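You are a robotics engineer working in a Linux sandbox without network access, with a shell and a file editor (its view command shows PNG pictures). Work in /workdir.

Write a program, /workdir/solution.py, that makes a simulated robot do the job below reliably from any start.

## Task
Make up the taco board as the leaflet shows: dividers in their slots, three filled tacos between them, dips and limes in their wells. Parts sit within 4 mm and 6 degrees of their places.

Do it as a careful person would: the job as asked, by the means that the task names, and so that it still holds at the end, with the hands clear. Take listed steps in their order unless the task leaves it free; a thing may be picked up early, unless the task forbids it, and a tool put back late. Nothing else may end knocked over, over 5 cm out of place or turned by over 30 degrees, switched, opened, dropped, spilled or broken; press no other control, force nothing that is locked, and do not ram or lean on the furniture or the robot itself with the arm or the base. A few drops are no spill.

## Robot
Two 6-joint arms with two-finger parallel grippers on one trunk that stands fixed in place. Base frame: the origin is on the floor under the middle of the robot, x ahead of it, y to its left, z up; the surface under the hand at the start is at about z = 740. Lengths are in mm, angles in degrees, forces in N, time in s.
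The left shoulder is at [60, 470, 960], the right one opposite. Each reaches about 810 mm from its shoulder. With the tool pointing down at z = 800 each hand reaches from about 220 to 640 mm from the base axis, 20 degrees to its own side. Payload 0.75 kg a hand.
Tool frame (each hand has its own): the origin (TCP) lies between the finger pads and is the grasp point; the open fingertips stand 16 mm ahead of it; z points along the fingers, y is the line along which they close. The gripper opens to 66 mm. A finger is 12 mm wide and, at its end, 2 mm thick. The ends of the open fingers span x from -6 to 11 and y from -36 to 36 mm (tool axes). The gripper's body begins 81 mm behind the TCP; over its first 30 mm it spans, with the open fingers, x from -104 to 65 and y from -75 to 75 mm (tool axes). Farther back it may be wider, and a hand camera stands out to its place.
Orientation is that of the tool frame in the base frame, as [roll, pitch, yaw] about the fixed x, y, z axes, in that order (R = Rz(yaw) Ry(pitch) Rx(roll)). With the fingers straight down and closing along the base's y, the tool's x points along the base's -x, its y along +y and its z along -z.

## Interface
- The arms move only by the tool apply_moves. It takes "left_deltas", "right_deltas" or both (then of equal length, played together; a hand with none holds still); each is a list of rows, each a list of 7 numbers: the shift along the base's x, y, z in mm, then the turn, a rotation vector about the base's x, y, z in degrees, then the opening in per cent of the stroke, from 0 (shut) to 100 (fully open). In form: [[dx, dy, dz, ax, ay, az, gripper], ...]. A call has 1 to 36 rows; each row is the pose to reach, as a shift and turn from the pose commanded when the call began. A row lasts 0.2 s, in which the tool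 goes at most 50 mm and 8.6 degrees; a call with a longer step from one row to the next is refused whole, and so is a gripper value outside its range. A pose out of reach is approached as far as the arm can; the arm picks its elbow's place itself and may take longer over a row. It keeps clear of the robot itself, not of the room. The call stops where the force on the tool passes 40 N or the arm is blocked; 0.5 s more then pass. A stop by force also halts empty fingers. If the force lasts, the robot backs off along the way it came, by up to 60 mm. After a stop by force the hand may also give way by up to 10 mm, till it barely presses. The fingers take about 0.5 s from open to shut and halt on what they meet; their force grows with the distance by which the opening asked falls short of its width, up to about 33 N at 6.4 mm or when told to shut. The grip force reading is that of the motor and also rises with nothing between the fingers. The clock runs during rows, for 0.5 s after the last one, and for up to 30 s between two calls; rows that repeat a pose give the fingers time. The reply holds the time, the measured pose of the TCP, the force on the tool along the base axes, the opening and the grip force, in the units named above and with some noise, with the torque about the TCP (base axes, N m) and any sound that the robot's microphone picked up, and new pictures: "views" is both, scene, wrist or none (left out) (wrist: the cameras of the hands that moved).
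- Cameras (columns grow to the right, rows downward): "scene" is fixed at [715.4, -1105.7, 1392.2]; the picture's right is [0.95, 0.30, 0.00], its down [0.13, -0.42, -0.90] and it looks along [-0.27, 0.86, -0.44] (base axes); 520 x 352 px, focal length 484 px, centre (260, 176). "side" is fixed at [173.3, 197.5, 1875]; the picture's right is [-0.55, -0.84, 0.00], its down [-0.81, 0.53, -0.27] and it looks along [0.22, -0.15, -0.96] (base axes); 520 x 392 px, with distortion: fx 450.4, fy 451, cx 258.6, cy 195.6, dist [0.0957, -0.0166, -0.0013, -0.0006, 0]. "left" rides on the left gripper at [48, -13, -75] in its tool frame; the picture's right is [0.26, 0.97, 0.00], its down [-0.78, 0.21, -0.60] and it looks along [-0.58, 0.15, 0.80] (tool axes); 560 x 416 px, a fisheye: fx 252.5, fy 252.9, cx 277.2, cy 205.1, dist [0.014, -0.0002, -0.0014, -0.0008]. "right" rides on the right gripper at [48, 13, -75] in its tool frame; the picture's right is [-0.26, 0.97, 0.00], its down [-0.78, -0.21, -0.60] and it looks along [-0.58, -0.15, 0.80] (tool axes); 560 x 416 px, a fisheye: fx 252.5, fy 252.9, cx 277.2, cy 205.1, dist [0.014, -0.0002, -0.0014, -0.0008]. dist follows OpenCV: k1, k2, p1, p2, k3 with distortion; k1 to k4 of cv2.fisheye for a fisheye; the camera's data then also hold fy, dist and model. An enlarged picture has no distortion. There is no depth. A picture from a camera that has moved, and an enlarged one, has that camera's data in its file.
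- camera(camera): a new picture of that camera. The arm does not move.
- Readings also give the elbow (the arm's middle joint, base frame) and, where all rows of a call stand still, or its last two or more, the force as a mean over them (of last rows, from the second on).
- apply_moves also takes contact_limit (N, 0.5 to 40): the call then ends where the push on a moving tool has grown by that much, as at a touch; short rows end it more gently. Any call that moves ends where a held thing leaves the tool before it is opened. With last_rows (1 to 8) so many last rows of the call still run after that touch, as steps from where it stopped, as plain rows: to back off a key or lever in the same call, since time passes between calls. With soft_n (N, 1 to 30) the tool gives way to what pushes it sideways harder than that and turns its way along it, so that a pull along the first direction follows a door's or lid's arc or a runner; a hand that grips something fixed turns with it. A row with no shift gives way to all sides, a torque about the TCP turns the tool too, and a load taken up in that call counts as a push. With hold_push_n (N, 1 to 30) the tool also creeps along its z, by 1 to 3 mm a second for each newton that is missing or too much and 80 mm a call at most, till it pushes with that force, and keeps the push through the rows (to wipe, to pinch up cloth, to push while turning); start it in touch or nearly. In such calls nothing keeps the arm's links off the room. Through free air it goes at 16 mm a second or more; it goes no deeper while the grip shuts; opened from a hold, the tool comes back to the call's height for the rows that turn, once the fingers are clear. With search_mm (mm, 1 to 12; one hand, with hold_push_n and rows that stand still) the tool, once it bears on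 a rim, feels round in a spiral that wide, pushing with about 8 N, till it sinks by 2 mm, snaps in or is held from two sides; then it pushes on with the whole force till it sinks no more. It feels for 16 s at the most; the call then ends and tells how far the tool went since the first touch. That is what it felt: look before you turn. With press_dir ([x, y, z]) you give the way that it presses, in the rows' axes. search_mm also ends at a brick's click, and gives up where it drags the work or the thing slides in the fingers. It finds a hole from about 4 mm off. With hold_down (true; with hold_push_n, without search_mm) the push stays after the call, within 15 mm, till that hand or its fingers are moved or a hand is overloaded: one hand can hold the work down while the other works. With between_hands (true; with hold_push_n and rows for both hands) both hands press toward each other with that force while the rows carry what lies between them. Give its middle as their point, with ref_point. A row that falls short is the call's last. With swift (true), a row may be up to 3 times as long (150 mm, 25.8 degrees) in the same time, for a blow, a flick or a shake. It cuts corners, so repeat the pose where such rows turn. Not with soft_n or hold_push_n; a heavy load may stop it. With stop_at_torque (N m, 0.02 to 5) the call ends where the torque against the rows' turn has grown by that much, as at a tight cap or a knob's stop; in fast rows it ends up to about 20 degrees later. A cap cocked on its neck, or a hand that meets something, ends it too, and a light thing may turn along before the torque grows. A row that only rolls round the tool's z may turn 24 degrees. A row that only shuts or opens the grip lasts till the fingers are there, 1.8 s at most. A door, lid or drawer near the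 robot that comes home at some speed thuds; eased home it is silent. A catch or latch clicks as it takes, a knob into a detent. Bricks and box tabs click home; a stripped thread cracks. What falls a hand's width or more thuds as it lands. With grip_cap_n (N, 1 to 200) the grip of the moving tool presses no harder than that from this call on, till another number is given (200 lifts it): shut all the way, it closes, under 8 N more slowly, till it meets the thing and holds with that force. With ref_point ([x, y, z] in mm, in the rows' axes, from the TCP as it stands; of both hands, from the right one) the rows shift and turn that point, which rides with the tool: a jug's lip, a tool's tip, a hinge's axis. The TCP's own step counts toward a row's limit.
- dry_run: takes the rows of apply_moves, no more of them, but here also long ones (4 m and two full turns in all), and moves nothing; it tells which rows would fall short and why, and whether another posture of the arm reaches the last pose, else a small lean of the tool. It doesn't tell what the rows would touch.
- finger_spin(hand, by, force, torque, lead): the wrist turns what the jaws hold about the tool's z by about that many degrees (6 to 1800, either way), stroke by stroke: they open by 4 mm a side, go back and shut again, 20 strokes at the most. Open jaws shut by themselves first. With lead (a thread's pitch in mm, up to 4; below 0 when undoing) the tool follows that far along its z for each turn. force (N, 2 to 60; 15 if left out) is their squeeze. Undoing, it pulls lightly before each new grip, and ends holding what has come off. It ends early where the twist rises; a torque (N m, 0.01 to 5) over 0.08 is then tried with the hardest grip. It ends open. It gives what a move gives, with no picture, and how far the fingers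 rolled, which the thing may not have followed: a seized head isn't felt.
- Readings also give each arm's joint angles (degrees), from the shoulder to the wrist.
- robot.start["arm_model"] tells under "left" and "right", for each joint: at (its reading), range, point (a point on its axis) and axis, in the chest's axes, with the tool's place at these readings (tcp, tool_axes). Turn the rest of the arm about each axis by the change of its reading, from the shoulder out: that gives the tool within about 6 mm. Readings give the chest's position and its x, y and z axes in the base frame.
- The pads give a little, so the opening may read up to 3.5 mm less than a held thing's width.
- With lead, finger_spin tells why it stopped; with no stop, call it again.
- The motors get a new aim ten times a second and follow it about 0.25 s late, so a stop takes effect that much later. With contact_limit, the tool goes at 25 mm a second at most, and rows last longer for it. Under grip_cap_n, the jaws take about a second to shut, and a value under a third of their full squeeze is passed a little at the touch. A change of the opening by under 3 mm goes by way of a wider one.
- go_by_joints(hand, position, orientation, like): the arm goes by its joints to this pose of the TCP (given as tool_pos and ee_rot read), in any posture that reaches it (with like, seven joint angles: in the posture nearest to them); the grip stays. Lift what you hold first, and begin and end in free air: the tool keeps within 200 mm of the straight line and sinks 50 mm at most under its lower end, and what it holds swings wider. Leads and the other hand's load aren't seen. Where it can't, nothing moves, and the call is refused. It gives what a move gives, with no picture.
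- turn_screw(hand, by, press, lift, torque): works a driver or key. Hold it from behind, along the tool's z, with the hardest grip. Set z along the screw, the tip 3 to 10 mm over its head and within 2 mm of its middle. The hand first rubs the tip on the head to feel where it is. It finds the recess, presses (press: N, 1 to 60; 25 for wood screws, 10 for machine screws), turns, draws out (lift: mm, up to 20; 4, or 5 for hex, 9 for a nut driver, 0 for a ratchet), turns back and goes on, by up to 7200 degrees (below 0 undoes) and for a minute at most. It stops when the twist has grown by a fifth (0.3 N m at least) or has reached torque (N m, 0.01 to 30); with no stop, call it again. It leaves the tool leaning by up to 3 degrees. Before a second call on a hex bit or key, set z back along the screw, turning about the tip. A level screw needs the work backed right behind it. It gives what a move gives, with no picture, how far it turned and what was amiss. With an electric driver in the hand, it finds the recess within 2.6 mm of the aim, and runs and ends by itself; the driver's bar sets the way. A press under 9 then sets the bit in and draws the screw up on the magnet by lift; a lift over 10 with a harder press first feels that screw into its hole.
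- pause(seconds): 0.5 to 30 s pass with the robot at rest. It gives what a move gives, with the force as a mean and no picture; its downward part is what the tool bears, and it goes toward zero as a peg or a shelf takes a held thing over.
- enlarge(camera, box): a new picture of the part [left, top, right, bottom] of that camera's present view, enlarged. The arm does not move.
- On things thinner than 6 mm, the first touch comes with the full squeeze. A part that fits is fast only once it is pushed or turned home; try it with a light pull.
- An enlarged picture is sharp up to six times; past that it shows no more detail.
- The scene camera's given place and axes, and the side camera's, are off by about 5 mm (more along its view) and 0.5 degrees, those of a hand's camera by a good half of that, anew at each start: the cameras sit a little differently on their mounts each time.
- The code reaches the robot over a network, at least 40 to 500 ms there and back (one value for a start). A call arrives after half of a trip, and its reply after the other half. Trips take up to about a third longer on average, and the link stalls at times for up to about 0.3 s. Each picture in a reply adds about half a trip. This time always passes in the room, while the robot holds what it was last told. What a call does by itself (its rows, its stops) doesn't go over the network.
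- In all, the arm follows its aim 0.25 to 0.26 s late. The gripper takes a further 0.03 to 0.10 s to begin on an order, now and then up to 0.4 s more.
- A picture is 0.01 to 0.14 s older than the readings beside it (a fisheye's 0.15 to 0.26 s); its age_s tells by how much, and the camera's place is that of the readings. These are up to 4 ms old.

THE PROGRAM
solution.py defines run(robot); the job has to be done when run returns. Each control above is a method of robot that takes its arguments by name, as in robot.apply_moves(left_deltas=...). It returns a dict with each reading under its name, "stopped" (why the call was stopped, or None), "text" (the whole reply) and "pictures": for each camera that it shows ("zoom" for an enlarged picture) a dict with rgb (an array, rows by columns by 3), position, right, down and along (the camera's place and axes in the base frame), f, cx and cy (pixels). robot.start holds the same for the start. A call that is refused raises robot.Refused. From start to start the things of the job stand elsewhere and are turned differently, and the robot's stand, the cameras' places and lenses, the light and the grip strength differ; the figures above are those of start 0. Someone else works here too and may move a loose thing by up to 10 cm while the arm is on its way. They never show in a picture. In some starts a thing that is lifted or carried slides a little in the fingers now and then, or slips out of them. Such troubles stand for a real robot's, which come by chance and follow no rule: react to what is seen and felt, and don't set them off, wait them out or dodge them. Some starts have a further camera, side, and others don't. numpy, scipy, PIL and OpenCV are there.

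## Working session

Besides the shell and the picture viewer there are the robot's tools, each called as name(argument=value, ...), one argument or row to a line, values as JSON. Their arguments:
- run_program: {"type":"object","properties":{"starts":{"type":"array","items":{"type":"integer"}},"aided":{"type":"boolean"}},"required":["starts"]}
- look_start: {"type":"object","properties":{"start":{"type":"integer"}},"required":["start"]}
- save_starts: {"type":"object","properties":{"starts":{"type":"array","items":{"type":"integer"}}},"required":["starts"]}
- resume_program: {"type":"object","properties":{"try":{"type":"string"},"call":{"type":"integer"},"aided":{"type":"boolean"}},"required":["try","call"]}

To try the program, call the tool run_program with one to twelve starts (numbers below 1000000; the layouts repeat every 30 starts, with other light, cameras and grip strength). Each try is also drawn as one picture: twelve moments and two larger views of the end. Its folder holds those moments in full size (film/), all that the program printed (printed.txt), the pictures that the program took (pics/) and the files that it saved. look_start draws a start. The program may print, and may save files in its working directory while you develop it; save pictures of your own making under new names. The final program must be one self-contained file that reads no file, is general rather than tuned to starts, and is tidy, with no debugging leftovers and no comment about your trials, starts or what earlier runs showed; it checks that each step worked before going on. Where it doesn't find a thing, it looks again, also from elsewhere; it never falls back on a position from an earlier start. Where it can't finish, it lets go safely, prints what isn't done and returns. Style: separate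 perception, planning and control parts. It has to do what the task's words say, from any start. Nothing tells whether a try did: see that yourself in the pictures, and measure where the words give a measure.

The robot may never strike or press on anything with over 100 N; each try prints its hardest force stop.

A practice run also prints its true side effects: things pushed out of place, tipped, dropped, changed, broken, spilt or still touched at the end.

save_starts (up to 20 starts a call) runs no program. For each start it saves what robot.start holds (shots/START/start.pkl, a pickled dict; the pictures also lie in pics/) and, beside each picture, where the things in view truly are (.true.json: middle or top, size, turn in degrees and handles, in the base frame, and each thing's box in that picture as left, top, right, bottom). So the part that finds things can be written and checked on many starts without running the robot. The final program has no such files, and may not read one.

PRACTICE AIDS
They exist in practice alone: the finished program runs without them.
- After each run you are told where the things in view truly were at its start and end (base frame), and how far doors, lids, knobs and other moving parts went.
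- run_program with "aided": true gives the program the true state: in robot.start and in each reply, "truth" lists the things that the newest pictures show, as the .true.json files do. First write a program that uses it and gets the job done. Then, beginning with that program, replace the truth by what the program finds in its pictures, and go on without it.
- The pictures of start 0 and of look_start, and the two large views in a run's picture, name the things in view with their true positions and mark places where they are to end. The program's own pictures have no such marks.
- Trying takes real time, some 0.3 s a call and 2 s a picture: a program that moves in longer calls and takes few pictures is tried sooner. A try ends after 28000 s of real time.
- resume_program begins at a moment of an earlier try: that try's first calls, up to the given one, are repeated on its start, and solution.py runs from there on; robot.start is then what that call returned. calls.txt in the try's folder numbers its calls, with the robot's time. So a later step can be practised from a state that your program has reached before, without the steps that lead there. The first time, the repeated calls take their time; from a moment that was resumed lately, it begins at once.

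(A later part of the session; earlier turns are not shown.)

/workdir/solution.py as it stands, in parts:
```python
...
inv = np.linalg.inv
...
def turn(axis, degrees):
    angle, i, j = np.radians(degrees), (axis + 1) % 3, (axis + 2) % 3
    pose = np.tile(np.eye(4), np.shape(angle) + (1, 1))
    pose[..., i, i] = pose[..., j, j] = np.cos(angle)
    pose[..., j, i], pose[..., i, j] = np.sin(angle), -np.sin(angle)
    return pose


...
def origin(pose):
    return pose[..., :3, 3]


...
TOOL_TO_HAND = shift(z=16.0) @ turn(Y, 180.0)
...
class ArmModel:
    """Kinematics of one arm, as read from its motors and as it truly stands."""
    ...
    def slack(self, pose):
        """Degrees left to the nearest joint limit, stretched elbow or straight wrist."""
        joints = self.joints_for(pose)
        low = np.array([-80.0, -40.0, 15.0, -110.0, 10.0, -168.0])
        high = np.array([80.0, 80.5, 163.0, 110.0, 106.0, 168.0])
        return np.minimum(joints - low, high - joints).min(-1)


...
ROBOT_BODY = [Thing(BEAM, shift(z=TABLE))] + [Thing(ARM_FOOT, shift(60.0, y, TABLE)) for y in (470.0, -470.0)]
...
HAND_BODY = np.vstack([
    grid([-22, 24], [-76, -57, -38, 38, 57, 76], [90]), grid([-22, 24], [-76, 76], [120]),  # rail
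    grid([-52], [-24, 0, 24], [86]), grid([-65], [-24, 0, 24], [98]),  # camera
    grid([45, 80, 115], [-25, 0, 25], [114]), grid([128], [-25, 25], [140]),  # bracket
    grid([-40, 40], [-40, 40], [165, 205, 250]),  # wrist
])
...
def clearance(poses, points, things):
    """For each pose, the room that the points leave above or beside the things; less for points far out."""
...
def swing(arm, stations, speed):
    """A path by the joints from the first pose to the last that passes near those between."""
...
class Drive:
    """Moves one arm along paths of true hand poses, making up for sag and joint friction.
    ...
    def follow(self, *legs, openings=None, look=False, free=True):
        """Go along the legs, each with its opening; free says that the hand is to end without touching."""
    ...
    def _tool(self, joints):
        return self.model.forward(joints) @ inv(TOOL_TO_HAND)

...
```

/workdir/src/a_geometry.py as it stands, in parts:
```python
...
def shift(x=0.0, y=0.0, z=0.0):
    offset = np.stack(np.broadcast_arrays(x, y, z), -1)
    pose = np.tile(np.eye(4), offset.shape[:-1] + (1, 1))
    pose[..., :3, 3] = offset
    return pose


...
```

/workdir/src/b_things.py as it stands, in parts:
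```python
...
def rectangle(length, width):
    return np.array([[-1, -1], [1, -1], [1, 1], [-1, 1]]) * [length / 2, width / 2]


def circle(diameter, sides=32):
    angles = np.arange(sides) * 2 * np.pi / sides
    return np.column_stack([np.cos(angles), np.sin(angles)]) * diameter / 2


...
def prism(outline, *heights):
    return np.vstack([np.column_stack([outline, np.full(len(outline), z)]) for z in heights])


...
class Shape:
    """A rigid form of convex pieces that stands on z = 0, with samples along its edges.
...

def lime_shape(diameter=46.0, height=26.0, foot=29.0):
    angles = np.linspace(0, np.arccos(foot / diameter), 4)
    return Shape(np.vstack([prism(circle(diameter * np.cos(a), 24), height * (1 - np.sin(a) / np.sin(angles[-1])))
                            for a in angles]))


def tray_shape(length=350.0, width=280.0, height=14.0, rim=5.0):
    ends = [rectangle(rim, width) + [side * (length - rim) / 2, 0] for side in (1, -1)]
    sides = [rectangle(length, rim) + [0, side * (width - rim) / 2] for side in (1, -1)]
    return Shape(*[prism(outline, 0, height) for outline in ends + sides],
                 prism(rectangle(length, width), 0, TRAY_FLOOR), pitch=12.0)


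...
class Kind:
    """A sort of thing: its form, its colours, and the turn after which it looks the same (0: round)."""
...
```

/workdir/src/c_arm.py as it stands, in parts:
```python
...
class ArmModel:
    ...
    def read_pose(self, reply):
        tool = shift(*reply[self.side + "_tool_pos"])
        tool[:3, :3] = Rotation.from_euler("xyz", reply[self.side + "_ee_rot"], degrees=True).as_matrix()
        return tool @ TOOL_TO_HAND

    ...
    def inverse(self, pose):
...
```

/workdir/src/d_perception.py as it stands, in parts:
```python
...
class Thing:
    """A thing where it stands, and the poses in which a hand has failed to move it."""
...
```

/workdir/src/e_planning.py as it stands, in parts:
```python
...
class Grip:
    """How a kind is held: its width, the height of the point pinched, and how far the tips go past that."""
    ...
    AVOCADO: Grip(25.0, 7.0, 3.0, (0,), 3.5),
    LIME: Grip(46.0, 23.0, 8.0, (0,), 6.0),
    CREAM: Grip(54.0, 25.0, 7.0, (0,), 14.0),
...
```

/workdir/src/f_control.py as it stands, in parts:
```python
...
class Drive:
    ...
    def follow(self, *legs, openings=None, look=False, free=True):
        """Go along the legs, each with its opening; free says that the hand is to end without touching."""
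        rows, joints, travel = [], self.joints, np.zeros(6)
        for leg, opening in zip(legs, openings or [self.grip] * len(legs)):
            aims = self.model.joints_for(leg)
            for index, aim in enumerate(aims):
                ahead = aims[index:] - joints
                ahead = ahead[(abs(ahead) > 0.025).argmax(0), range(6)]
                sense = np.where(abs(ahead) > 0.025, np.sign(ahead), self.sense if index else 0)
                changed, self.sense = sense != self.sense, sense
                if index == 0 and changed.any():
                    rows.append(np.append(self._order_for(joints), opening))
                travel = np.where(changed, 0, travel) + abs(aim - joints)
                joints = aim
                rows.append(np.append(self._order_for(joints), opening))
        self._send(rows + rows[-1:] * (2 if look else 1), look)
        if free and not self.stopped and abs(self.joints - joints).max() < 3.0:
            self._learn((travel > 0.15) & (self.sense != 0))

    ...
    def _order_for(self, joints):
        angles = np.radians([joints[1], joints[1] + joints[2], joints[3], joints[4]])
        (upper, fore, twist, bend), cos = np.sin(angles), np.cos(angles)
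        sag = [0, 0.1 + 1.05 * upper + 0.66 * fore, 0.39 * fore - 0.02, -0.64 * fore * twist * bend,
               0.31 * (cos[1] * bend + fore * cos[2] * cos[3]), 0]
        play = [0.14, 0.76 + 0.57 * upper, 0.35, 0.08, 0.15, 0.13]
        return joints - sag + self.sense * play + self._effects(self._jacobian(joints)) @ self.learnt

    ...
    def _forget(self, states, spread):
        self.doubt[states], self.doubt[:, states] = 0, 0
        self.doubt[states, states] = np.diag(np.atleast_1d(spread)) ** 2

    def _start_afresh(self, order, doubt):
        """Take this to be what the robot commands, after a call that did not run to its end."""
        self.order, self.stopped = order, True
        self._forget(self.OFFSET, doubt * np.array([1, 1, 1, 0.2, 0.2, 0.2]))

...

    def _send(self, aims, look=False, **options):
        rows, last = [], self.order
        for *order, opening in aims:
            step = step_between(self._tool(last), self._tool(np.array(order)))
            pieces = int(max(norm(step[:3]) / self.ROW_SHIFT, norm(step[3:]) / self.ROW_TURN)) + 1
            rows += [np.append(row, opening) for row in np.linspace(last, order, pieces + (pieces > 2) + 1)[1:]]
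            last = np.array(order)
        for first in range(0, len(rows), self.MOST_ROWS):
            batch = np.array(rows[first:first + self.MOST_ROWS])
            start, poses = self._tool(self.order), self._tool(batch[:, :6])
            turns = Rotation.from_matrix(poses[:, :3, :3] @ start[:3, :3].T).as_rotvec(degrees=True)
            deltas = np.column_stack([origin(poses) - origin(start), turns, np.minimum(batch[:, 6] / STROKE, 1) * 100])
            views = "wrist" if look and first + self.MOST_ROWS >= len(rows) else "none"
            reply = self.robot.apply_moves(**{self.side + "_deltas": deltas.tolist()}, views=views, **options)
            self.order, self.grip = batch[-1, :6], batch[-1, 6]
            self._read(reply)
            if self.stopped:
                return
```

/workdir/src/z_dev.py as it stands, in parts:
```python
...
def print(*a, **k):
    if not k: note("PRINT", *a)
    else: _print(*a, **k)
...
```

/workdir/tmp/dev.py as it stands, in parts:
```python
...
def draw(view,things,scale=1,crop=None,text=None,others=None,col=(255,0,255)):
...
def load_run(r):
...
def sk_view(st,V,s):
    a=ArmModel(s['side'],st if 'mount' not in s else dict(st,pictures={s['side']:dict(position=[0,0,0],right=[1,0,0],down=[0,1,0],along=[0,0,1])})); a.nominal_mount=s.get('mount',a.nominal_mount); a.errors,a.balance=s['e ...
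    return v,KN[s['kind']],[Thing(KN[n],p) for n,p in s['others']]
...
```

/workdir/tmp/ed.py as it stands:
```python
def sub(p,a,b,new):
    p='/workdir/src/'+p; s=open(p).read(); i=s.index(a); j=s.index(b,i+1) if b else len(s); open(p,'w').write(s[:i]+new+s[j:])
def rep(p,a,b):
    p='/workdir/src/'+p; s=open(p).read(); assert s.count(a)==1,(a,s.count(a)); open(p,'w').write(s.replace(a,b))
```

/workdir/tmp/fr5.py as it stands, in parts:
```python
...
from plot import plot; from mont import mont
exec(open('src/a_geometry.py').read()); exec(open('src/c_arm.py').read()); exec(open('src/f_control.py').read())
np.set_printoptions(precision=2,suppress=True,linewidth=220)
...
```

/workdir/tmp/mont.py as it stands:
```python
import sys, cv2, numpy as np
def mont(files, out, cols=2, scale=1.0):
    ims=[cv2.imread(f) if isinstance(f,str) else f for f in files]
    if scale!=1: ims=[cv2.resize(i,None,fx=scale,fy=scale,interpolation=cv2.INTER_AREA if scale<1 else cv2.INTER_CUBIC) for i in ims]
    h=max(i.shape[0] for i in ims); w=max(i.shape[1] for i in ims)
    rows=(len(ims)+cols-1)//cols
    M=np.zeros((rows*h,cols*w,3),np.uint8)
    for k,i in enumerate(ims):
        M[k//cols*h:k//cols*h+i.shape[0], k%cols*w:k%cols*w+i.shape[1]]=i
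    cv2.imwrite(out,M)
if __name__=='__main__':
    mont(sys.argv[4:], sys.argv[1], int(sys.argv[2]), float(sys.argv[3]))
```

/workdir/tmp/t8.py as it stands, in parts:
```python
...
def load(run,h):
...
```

```bash
cd /workdir && ls runs/016_start33 runs/016_start42 && grep -n -B6 -A14 'left the tool' runs/016_start42/log.txt | cut -c1-330 | head -60; grep -n 'left the' runs/016_start42/calls.txt | head -3 | cut -c1-400; sed -n 100,102p runs/016_start42/calls.txt | cut -c1-300
```

```text
runs/016_start33:
calls.txt
film
film.png
log.txt
pics
printed.txt
solution.py
views.pkl

runs/016_start42:
calls.txt
film
film.png
log.txt
pics
printed.txt
solution.py
views.pkl
344-[229 814s] move tomato slice left final 1.53 39.0 [264.8 -60.3 740. ] [456.5 198.8 798.4] [-0.  0.  0.] [0. 0. 4.]
345-[231 825s]    #155 locate tomato slice [-0.4 -0.9  0.3 -0.   0.   0.1] 0.58 0.84 1.0
346-[232 828s]    #156 locate tomato slice [ 0.8  0.2 -0.1  0.  -0.  -0.4] 0.49 0.74 1.0
347-[233 830s]    settle [-0.7  2.1 -1.7] [-0.1 -1.2  0.6]
348-[234 832s]   at grasp [-0.1  0.2  2.1] [0.2 0.2 0. ]
349-[235 834s]   gripped 22.1 [ 1.  -1.5 -2.9]
350:[236 839s]   !! stopped in row 23 (left hand): the held thing left the tool; the commanded pose is now the measured one
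351-[237 841s]   opened 12.1 [-0.7 -1.   0.8]
352-[238 845s] PRINT Looking again: the tomato slice slipped out of the fingers.
353-[238 845s] found tomato slice [270.3 -53.1 740. ] 167.86 1.38
354-[238 845s] move tomato slice left final 1.49 39.0 [270.3 -53.1 740. ] [456.5 198.8 798.4] [-0.  0.  0.] [0. 0. 4.]
355-[239 849s]    #157 locate tomato slice [ 0.8  0.5  0.3 -0.   0.   0.7] 0.56 0.88 1.0
356-[240 852s]    #158 locate tomato slice [ 0.3  0.2 -0.1  0.  -0.  -0.5] 0.45 0.69 1.0
357-[241 854s]    settle [ 2.  -3.3 11.6] [ 1.3 -3.8 12.1]
358-[242 856s]    settle [ 1.3 -3.8 12.1] [ 0.8 -4.9 10.3]
359-[243 858s]    settle [ 0.8 -4.9 10.3] [-0.2 -2.4  6.8]
360-[244 860s]   at grasp [ 1.1 -5.2  8.7] [ 1.1  0.8 -0. ]
361-[244 860s]   opened 38.9 [0. 0. 0.]
362-[245 865s]    #159 locate tomato slice [-0.4 -0.   0.2 -0.   0.   0.4] 0.55 0.87 1.0
363-[245 865s] PRINT Looking again: the fingers missed the tomato slice.
364-[245 865s] move tomato slice left final 1.7 39.0 [269.5 -53.7 740. ] [456.5 198.8 798.4] [180.   0.   0.] [0. 0. 4.]
--
613-[408 1385s] move cream dip right final 0.29 66.0 [ 318.7 -293.3  744. ] [366.1 -23.2 754.2] [30.  0.  0.] [ 0.  0. 18.]
614-[409 1390s]    #265 locate cream dip [ 1.2 -1.4  0.6  0.  -0.   0. ] 0.48 0.48 1.0
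615-[410 1393s]    #266 locate cream dip [ 0. -0.  1.  0. -0.  0.] 0.47 0.46 1.0
616-[411 1395s]    settle [-1.4 -0.7 -1.5] [0.7 0.2 0.4]
617-[412 1397s]   at grasp [-0.1 -0.6 -0.8] [-0.1  0.3 -0.1]
618-[413 1399s]   gripped 51.4 [-0.4  0.1 -1.7]
619:[414 1403s]   !! stopped in row 18 (right hand): the held thing left the tool; the commanded pose is now the measured one
620-[417 1412s]   opened 4.1 [ 1.1 -0.1  0.3]
621-[418 1416s] PRINT Looking again: the cream dip slipped out of the fingers.
622-[418 1416s] found cream dip [ 349.7 -258.2  744. ] -0.0 0.92
623-[418 1416s] move cream dip right final 0.28 66.0 [ 349.7 -258.2  744. ] [366.1 -23.2 754.2] [30.  0.  0.] [ 0.  0. 18.]
624-[419 1420s]    #267 locate cream dip [-0.5 -0.6  0.4  0.  -0.  -0. ] 0.61 0.51 1.0
625-[420 1423s]    #268 locate cream dip [ 0.2  0.2  0.8  0.  -0.   0. ] 0.47 0.5 1.0
626-[421 1425s]    settle [ 5.5  3.1 22.3] [ 6.   3.2 22.1]
627-[422 1428s]    settle [ 6.   3.2 22.1] [ 6.7  3.5 23.8]
628-[423 1430s]    settle [ 6.7  3.5 23.8] [ 7.   3.9 22. ]
629-[424 1432s]   at grasp [ 8.1  2.9 22.6] [-0.  -3.2 -0.7]
630-[424 1432s]   opened 65.9 [0. 0. 0.]
631-[425 1436s]    #269 locate cream dip [-0.2 -0.2  0.3  0.  -0.  -0. ] 0.62 0.53 1.0
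632-[425 1436s] PRINT Looking again: the fingers missed the cream dip.
633-[425 1436s] move cream dip right final 0.32 66.0 [ 349.1 -258.9  744. ] [366.1 -23.2 754.2] [75.  0.  0.] [ 0.  0. 18.]
100 358.6 s apply_moves
101 366.8 s apply_moves
102 369.2 s apply_moves
```

```bash
cd /workdir && export OMP_NUM_THREADS=1 && cat > tmp/e1.py <<'E'
exec(open('/workdir/tmp/ed.py').read())
sub('b_things.py','def lime_shape','def tray_shape','''def lime_shape(diameter=47.0, height=30.0, foot=22.0, peel=1.4):
    """A half lime with its cut face up; the pale face counts as a hole turned inside out."""
    angles, face = np.linspace(0, np.arccos(foot / diameter), 5), diameter - 2 * peel
    rings = [prism(circle(diameter * np.cos(a), 24), (height - peel) * (1 - np.sin(a) / np.sin(angles[-1]))) for a in angles]
    return Shape(np.vstack(rings + [prism(circle(face, 24), height)]), holes=[circle(face)[::-1]])


''')
rep('e_planning.py','LIME: Grip(46.0, 23.0, 8.0, (0,), 6.0)','LIME: Grip(46.0, 25.0, 8.0, (0,), 6.0)')
sub('f_control.py','    def _start_afresh','    def _send','''    def _doubt_order(self):
        self._forget(self.OFFSET, [10.0, 10.0, 14.0, 2.0, 2.0, 1.0])

    def _read(self, reply):
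        self.joints = self.model.inverse(self.model.read_pose(reply))
        self.opening = reply[self.side + "_opening"]
        self.picture = (reply.get("pictures") or {}).get(self.side)
        self.stopped = bool(reply.get("stopped")) or "out of reach" in reply.get("text", "")
        self.lost_hold = "left the tool" in reply.get("text", "")
        if self.stopped:
            self.order = self._order_for(self.joints)
            self._doubt_order()

''')
rep('f_control.py','abs(self.joints - joints).max() < 3.0','abs(self.joints - joints).max() < 8.0')
E
python3 tmp/e1.py; W=260 N=30 tmp/ev.sh 016_start57 016_start91 | cut -c1-250 | head -48
```

```text
== runs/016_start57
[94 374s] move shell left final 0.28 65.0 [469.9 564.1 744. ] [447. 111.8 764.3] [180. 0. -8.]
 [96 382s] the shell is not where it was expected. <#58 locate shell [-21.4 -6.8 -0.1 0. -0. -6.2] 0.08 -0.0 1.0>
[192 738s] move cheese left relay 21.69 46.0 [199.1 -169.7 740. ] [515.2 407.7 744. ] [145. -8. -46.]
 [194 762s] !! left hand out of reach, approached as far as the arm can: row 4 (row 4: the arm would meet the robot's body; short by 14.0 mm and 0.0 degrees) <#140 locate cheese [-5.1 -0.6 -0.2 -0. 0. 0.2] 0.47 0.55 1.0>
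 [195 765s] the left arm was held up on its way. <#140 locate cheese [-5.1 -0.6 -0.2 -0. 0. 0.2] 0.47 0.55 1.0>
[196 787s] move cheese right drag 18.11 8.0 [199.8 -174.7 740. ] [199.8 -314.7 740. ] [-90. 0. 16.]
 [199 799s] !! right hand out of reach, approached as far as the arm can: row 7 (row 7: the arm would meet the robot's body; short by 8.0 mm and 0.0 degrees) <#141 locate cheese [5.3 0.3 0.5 0. -0. -0. ] 0.65 0.72 0.94>
 [200 801s] the right arm was held up on its way. <#141 locate cheese [5.3 0.3 0.5 0. -0. -0. ] 0.65 0.72 0.94>
[208 844s] move cheese right relay 15.97 46.0 [201.9 -308.7 740. ] [406.1 24.3 764.4] [145. -8. -41.]
 [210 865s] !! right hand out of reach, approached as far as the arm can: row 5 (row 5: the arm would meet the robot's body; short by 6.0 mm and 0.0 degrees) <#144 locate cheese [-1.4 0.9 -0.5 -0. 0. -0.3] 0.55 0.7 0.86>
 [211 868s] the right arm was held up on its way. <#144 locate cheese [-1.4 0.9 -0.5 -0. 0. -0.3] 0.55 0.7 0.86>
[211 868s] move cheese right relay 18.19 46.0 [201. -310.1 740. ] [331.9 173.5 764.4] [35. 8. -41.]
 [213 891s] !! right hand out of reach, approached as far as the arm can: row 15 (row 15: the arm would meet the robot's body; short by 1.0 mm and 4.0 degrees) <#144 locate cheese [-1.4 0.9 -0.5 -0. 0. -0.3] 0.55 0.7 0.86>
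 [214 894s] the right arm was held up on its way. <#144 locate cheese [-1.4 0.9 -0.5 -0. 0. -0.3] 0.55 0.7 0.86>
[214 894s] move cheese right relay 19.07 46.0 [201. -310.1 740. ] [406.1 24.3 764.4] [-35. 8. 40.]
 [216 911s] !! right hand out of reach, approached as far as the arm can: row 5 (row 5: the arm would meet the robot's body; short by 12.0 mm and 0.0 degrees) <#145 locate cheese [1.6 -0.4 0.4 -0. 0. 0.5] 0.51 0.83 1.0>
 [217 914s] the right arm was held up on its way. <#145 locate cheese [1.6 -0.4 0.4 -0. 0. 0.5] 0.51 0.83 1.0>
[217 914s] move cheese right relay 18.92 46.0 [201.4 -308.6 740. ] [406.1 24.3 764.4] [145. -8. -41.]
 [220 938s] !! right hand out of reach, approached as far as the arm can: row 5 (row 5: the arm would meet the robot's body; short by 5.0 mm and 0.0 degrees) <#146 locate cheese [-2. 0.5 -0.3 -0. 0. -0.3] 0.54 0.78 0.83>
 [221 941s] the right arm was held up on its way. <#146 locate cheese [-2. 0.5 -0.3 -0. 0. -0.3] 0.54 0.78 0.83>
[221 941s] move cheese right relay 20.48 46.0 [200.9 -310.5 740. ] [406.9 36.2 764.4] [-145. -8. 40.]
 [223 960s] !! right hand out of reach, approached as far as the arm can: row 3 (row 3: the arm would meet the robot's body; short by 7.0 mm and 0.0 degrees) <#147 locate cheese [1.8 -0.6 -0.2 0. 0. -0.7] 0.46 0.9 1.0>
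 [224 963s] the right arm was held up on its way. <#147 locate cheese [1.8 -0.6 -0.2 0. 0. -0.7] 0.46 0.9 1.0>
[224 963s] move cheese right relay 19.58 46.0 [201.5 -308.7 740. ] [405.3 12.3 764.4] [-35. 8. 40.]
 [226 983s] !! right hand out of reach, approached as far as the arm can: row 5 (row 5: the arm would meet the robot's body; short by 6.0 mm and 0.0 degrees) <#148 locate cheese [0.8 -0. 0.3 -0. -0. 0.9] 0.52 0.82 1.0>
 [227 985s] the right arm was held up on its way. <#148 locate cheese [0.8 -0. 0.3 -0. -0. 0.9] 0.52 0.82 1.0>
[227 985s] move cheese right relay 20.08 50.0 [201.5 -308. 740. ] [331.9 173.5 764.4] [35. 8. -41.]
 [229 1005s] !! right hand out of reach, approached as far as the arm can: row 4 (row 4: the arm would meet the robot's body; short by 14.0 mm and 0.0 degrees) <#149 locate cheese [1.8 0.9 0.6 0. -0. 0.4] 0.51 0.86 0.82>
 [230 1007s] the right arm was held up on its way. <#149 locate cheese [1.8 0.9 0.6 0. -0. 0.4] 0.51 0.86 0.82>
 [234 1030s] Not in place: cheese, tomato slice, avocado slice, tomato slice, lime, lime, salsa dip, cream dip. <#187 locate cheese [-0.1 -0.4 0.2 0. -0. 0.2] 0.39 0.2 1.0>
== runs/016_start91
[154 558s] move cheese left final 3.03 33.0 [215. 18.2 740. ] [422.2 264.9 786.7] [180. 0. -16.]
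 [156 569s] !! left hand out of reach, approached as far as the arm can: row 6 (row 6: the arm would meet the robot's body; short by 9.0 mm and 0.0 degrees) <#104 locate cheese [-1.7 -0.6 0.6 -0. 0. -0.2] 0.61 0.91 1.0>
 [157 572s] the left arm was held up on its way. <#104 locate cheese [-1.7 -0.6 0.6 -0. 0. -0.2] 0.61 0.91 1.0>
[157 572s] move cheese left final 4.02 33.0 [214.6 16.4 740. ] [422.2 264.9 786.7] [-0. 0. 16.]
 [160 586s] !! left hand out of reach, approached as far as the arm can: row 6 (row 6: the arm would meet the robot's body; short by 6.0 mm and 0.0 degrees) <#105 locate cheese [1.6 0.5 0.5 0. -0. -0.2] 0.62 0.91 1.0>
 [161 588s] the left arm was held up on its way. <#105 locate cheese [1.6 0.5 0.5 0. -0. -0.2] 0.62 0.91 1.0>
[223 796s] move tomato slice left final 5.14 39.0 [235.7 266.9 740. ] [422.2 264.6 799. ] [180. 0. 24.]
 [225 802s] !! left hand out of reach, approached as far as the arm can: row 7 (row 7: the arm would meet the robot's body; short by 8.0 mm and 0.0 degrees) <#153 locate tomato slice [-1. 1.4 0.2 -0. -0. -0.1] 0.57 0.93 1.0>
 [226 805s] the left arm was held up on its way. <#153 locate tomato slice [-1. 1.4 0.2 -0. -0. -0.1] 0.57 0.93 1.0>
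[226 805s] move tomato slice left final 8.47 39.0 [234.7 265.5 740. ] [422.2 264.6 799. ] [-0. 0. -30.]
 [232 825s] !! left hand out of reach, approached as far as the arm can: row 5 (row 5: the arm would meet the robot's body; short by 4.0 mm and 0.0 degrees) <#155 locate tomato slice [-1.4 -0.4 0.3 0. -0. 0.4] 0.44 0.73 1.0>
[241 852s] move avocado slice left final 1.18 39.0 [279.9 -93.1 744. ] [418.2 196.4 797.8] [-0. 0. -8.]
 [242 857s] the avocado slice has shifted. <#165 locate avocado slice [6.6 3.6 -0.1 -0. 0. -0.4] 0.6 0.86 1.0>
[251 894s] move tomato slice right relay 17.09 51.0 [197.2 -258.1 740. ] [393.1 26.4 764.3] [145. 0. 40.]
 [252 898s] the tomato slice has shifted. <#177 locate tomato slice [-5.3 -7.2 0. 0. -0. 0.2] 0.42 0.67 1.0>
 [252 898s] no tomato slice is in sight and in reach. <#177 locate tomato slice [-5.3 -7.2 0. 0. -0. 0.2] 0.42 0.67 1.0>
```

```bash
cd /workdir && export OMP_NUM_THREADS=1; cat tmp/sk.py; python3 - <<'E'
exec(open('/workdir/tmp/dev.py').read())
ims=[]
for r,ks in (('016_start57',(140,141)),('016_start91',(177,))):
    st,V,S=load_run(r)
    for k in ks:
        v,kind,oth=sk_view(st,V,S[k]); B=Kind('b',Shape(prism(rectangle(350.0, 1300.0), 0, 92.0), pitch=4.0),360,())
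        ims.append(draw(v,[Thing(kind,S[k]['pose']),Thing(B,shift(z=740))]))
ims.append(st['pictures']['scene']['rgb'][:,:,::-1])
mont(ims,'tmp/a.png',2)
E
```

```text
from dev import *
ims=[]; size=int(os.environ.get('S',300))
for a in sys.argv[1:]:
    if '_' in a: st,V,S=load_run(a); continue
    if a[0]=='n': ims.append(cv2.resize(V[int(a[1:])]['picture']['rgb'][:,72:488,::-1],(size,size),interpolation=cv2.INTER_AREA)); continue
    s=S[int(a)]; v,k,oth=sk_view(st,V,s); ims.append(sk_draw(v,k,s['pose'],oth,f"#{a} {s['tag']} {s['support']:.2f}",size))
mont(ims,'tmp/a.png',min(len(ims),1800//size))
```

View /workdir/tmp/a.png

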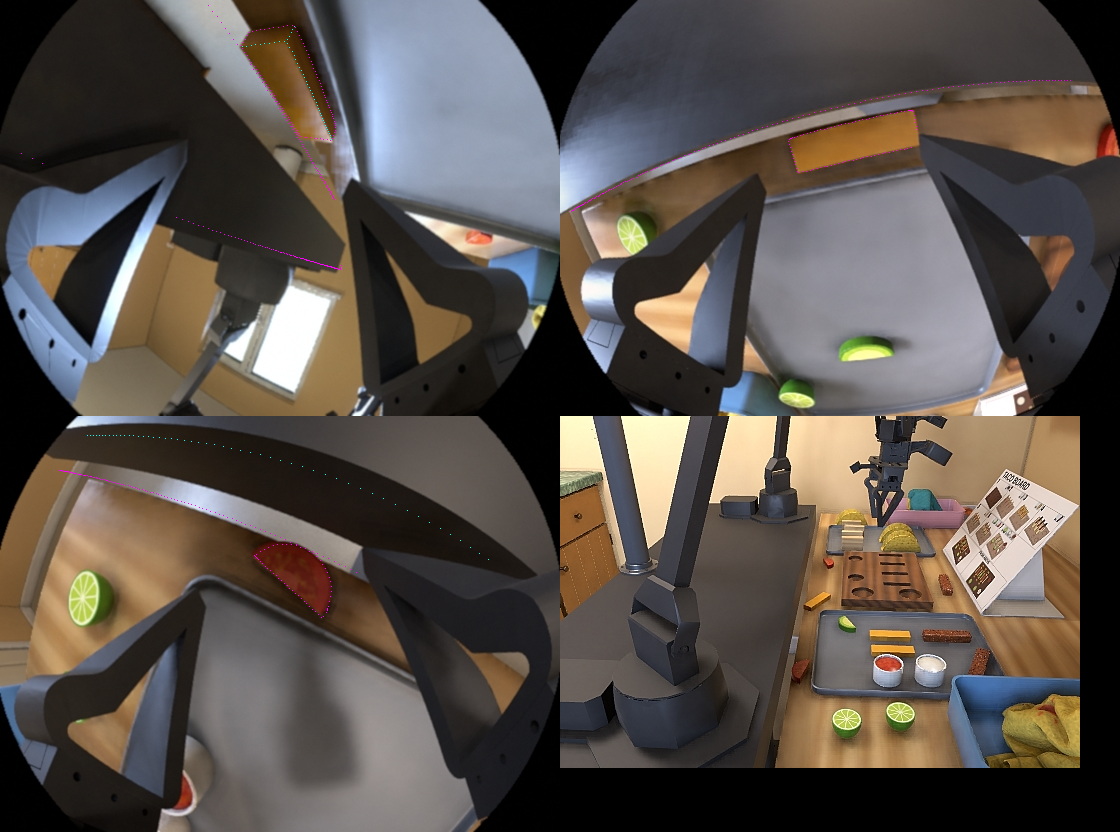

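```bash
cd /workdir && cat > tmp/x_dry.py <<'E'

import pickle, re
def run(robot):
    rng=np.random.default_rng(0); out=[]
    arms={s:ArmModel(s,robot.start) for s in ('right','left')}
    D={s:Drive(robot,a) for s,a in arms.items()}
    for s,a in arms.items(): D[s].follow(swing(a,[D[s].pose,shift(330,470*a.sign,960)],45.))
    while len(out)<900:
        s='right' if rng.random()<.6 else 'left'; a=arms[s]; d=D[s]
        R=turn(Z,rng.uniform(-180,180))@turn(X,rng.uniform(-20,20))@turn(Y,-rng.uniform(-50,55))
        xs=np.arange(290,150,-4.)+rng.uniform(0,4)
        P=shift(xs,a.sign*rng.uniform(60,320),rng.uniform(735,775))@R
        if a.slack(P[5:27]).min()<1 or a.slack(P[0])<1: continue
        c=clearance(P,HAND_BODY,ROBOT_BODY[:1])
        if c[0]<20 or c[12]<0: continue
        P=np.concatenate([[shift(40,0,80)@P[0]],P]); T=P@inv(TOOL_TO_HAND); st=d._tool(d.order); op=rng.choice([10.,70.,100.])
        rows=np.column_stack([origin(T)-origin(st),Rotation.from_matrix(T[:,:3,:3]@st[:3,:3].T).as_rotvec(degrees=True),np.full(len(T),op)])
        try: r=robot.dry_run(**{s+'_deltas':rows.tolist()}); t=r['text']
        except robot.Refused as e: t='REFUSED '+str(e)
        out.append((s,P,op,t))
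        if len(out)%50==0: pickle.dump(out,open('dry.pkl','wb'))
E
cat src/[a-f]_*.py tmp/x_dry.py | grep -v '#DEV' > solution.py && python3 -m py_compile solution.py
```

```text
(no output)
```

run_program(
  starts=[91],
  aided=true,
)

```text
start 91: the program ran to its end; ended at 146 s after 902 calls; force stops 0; side effects: none; picture: runs/017_start91/film.png
truly, at the start (base frame, mm): taco board middle [388.0, 161.0, 752.0], turned -91.0 degrees; taco divider middle [309.0, 568.0, 766.0], turned -90.0 degrees; taco divider middle [318.0, 510.0, 766.0], turned 83.0 degrees; taco divider middle [309.0, 448.0, 766.0], turned -90.0 degrees; taco divider middle [309.0, 388.0, 766.0], turned -90.0 degrees; stand-up shell middle [311.0, 662.0, 770.0], turned 99.0 degrees; taco meat portion middle [553.0, 126.0, 750.0], turned 175.0 degrees; cheese stick middle [217.0, 18.0, 746.0], turned 147.0 degrees; tomato slice middle [239.0, 266.0, 746.0], turned 17.0 degrees; stand-up shell middle [469.0, 478.0, 774.0], turned -90.0 degrees; taco meat portion middle [497.0, -134.0, 754.0], turned -90.0 degrees; cheese stick middle [379.0, -134.0, 750.0], turned -90.0 degrees; avocado slice middle [284.0, -95.0, 750.0], turned -154.0 degrees; stand-up shell middle [469.0, 393.0, 774.0], turned -90.0 degrees; taco meat portion middle [535.0, -233.0, 754.0], turned -26.0 degrees; cheese stick middle [379.0, -190.0, 750.0], turned -90.0 degrees
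truly, at the end (base frame, mm): taco board middle [388.0, 161.0, 752.0], turned -91.0 degrees; taco divider middle [309.0, 568.0, 766.0], turned -90.0 degrees; taco divider middle [318.0, 510.0, 766.0], turned 83.0 degrees; taco divider middle [309.0, 448.0, 766.0], turned -90.0 degrees; taco divider middle [309.0, 388.0, 766.0], turned -90.0 degrees; stand-up shell middle [311.0, 662.0, 770.0], turned 99.0 degrees; taco meat portion middle [553.0, 126.0, 750.0], turned 175.0 degrees; cheese stick middle [217.0, 18.0, 746.0], turned 147.0 degrees; tomato slice middle [239.0, 266.0, 746.0], turned 17.0 degrees; stand-up shell middle [469.0, 478.0, 774.0], turned -90.0 degrees; taco meat portion middle [497.0, -134.0, 754.0], turned -90.0 degrees; cheese stick middle [379.0, -134.0, 750.0], turned -90.0 degrees; avocado slice middle [284.0, -95.0, 750.0], turned -154.0 degrees; stand-up shell middle [469.0, 393.0, 774.0], turned -90.0 degrees; taco meat portion middle [535.0, -233.0, 754.0], turned -26.0 degrees; cheese stick middle [379.0, -190.0, 750.0], turned -90.0 degrees
```

```bash
cd /workdir && export OMP_NUM_THREADS=1 && python3 - <<'E'
import pickle,re
from collections import Counter
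D=pickle.load(open('runs/017_start91/dry.pkl','rb'))
for d in D[:3]: print(d[3][:500],'...',d[3][-200:]); print()
print(Counter(re.sub(r'[-\d\.]+','N',d[3][:60]) for d in D).most_common(8))
E
```

```text
right hand would fall short: row 15, 16, 17, 18, 19, 20, 21, 22, 23, 24, 25, 26, 27, 28, 29, 30, 31, 32, 33, 34, 35, 36 (row 15: the arm would meet the robot's body; short by 6.0 mm and 0.0 degrees; no clear posture reaches the last pose from here) ...  19, 20, 21, 22, 23, 24, 25, 26, 27, 28, 29, 30, 31, 32, 33, 34, 35, 36 (row 15: the arm would meet the robot's body; short by 6.0 mm and 0.0 degrees; no clear posture reaches the last pose from here)

left hand would fall short: row 17, 18, 19, 20, 21, 22, 23, 24, 25, 26, 27, 28, 29, 30, 31, 32, 33, 34, 35, 36 (row 17: the arm would meet the robot's body; short by 6.0 mm and 0.0 degrees; no clear posture reaches the last pose from here) ...  19, 20, 21, 22, 23, 24, 25, 26, 27, 28, 29, 30, 31, 32, 33, 34, 35, 36 (row 17: the arm would meet the robot's body; short by 6.0 mm and 0.0 degrees; no clear posture reaches the last pose from here)

right hand would fall short: row 20, 21, 22, 23, 24, 25, 26, 27, 28, 29, 30, 31, 32, 33, 34, 35, 36 (row 20: the arm would meet the robot's body; short by 3.0 mm and 0.0 degrees; no clear posture reaches the last pose from here) ...  row 20, 21, 22, 23, 24, 25, 26, 27, 28, 29, 30, 31, 32, 33, 34, 35, 36 (row 20: the arm would meet the robot's body; short by 3.0 mm and 0.0 degrees; no clear posture reaches the last pose from here)

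[('right hand would fall short: row N, N, N, N, N, N, N,', 465), ('left hand would fall short: row N, N, N, N, N, N, N, ', 323), ('right hand would fall short: row N, N, N, N, N, N, N, N, N, ', 42), ('left hand would fall short: row N, N, N, N, N, N, N, N, N, N', 30), ('right hand would fall short: row N, N, N, N, N, N, N ', 15), ('left hand would fall short: row N, N, N, N, N, N, N (', 9), ('left hand would fall short: row N, N, N, N, N, N (row ', 5), ('right hand would fall short: row N, N, N, N (row N: the', 3)]
```

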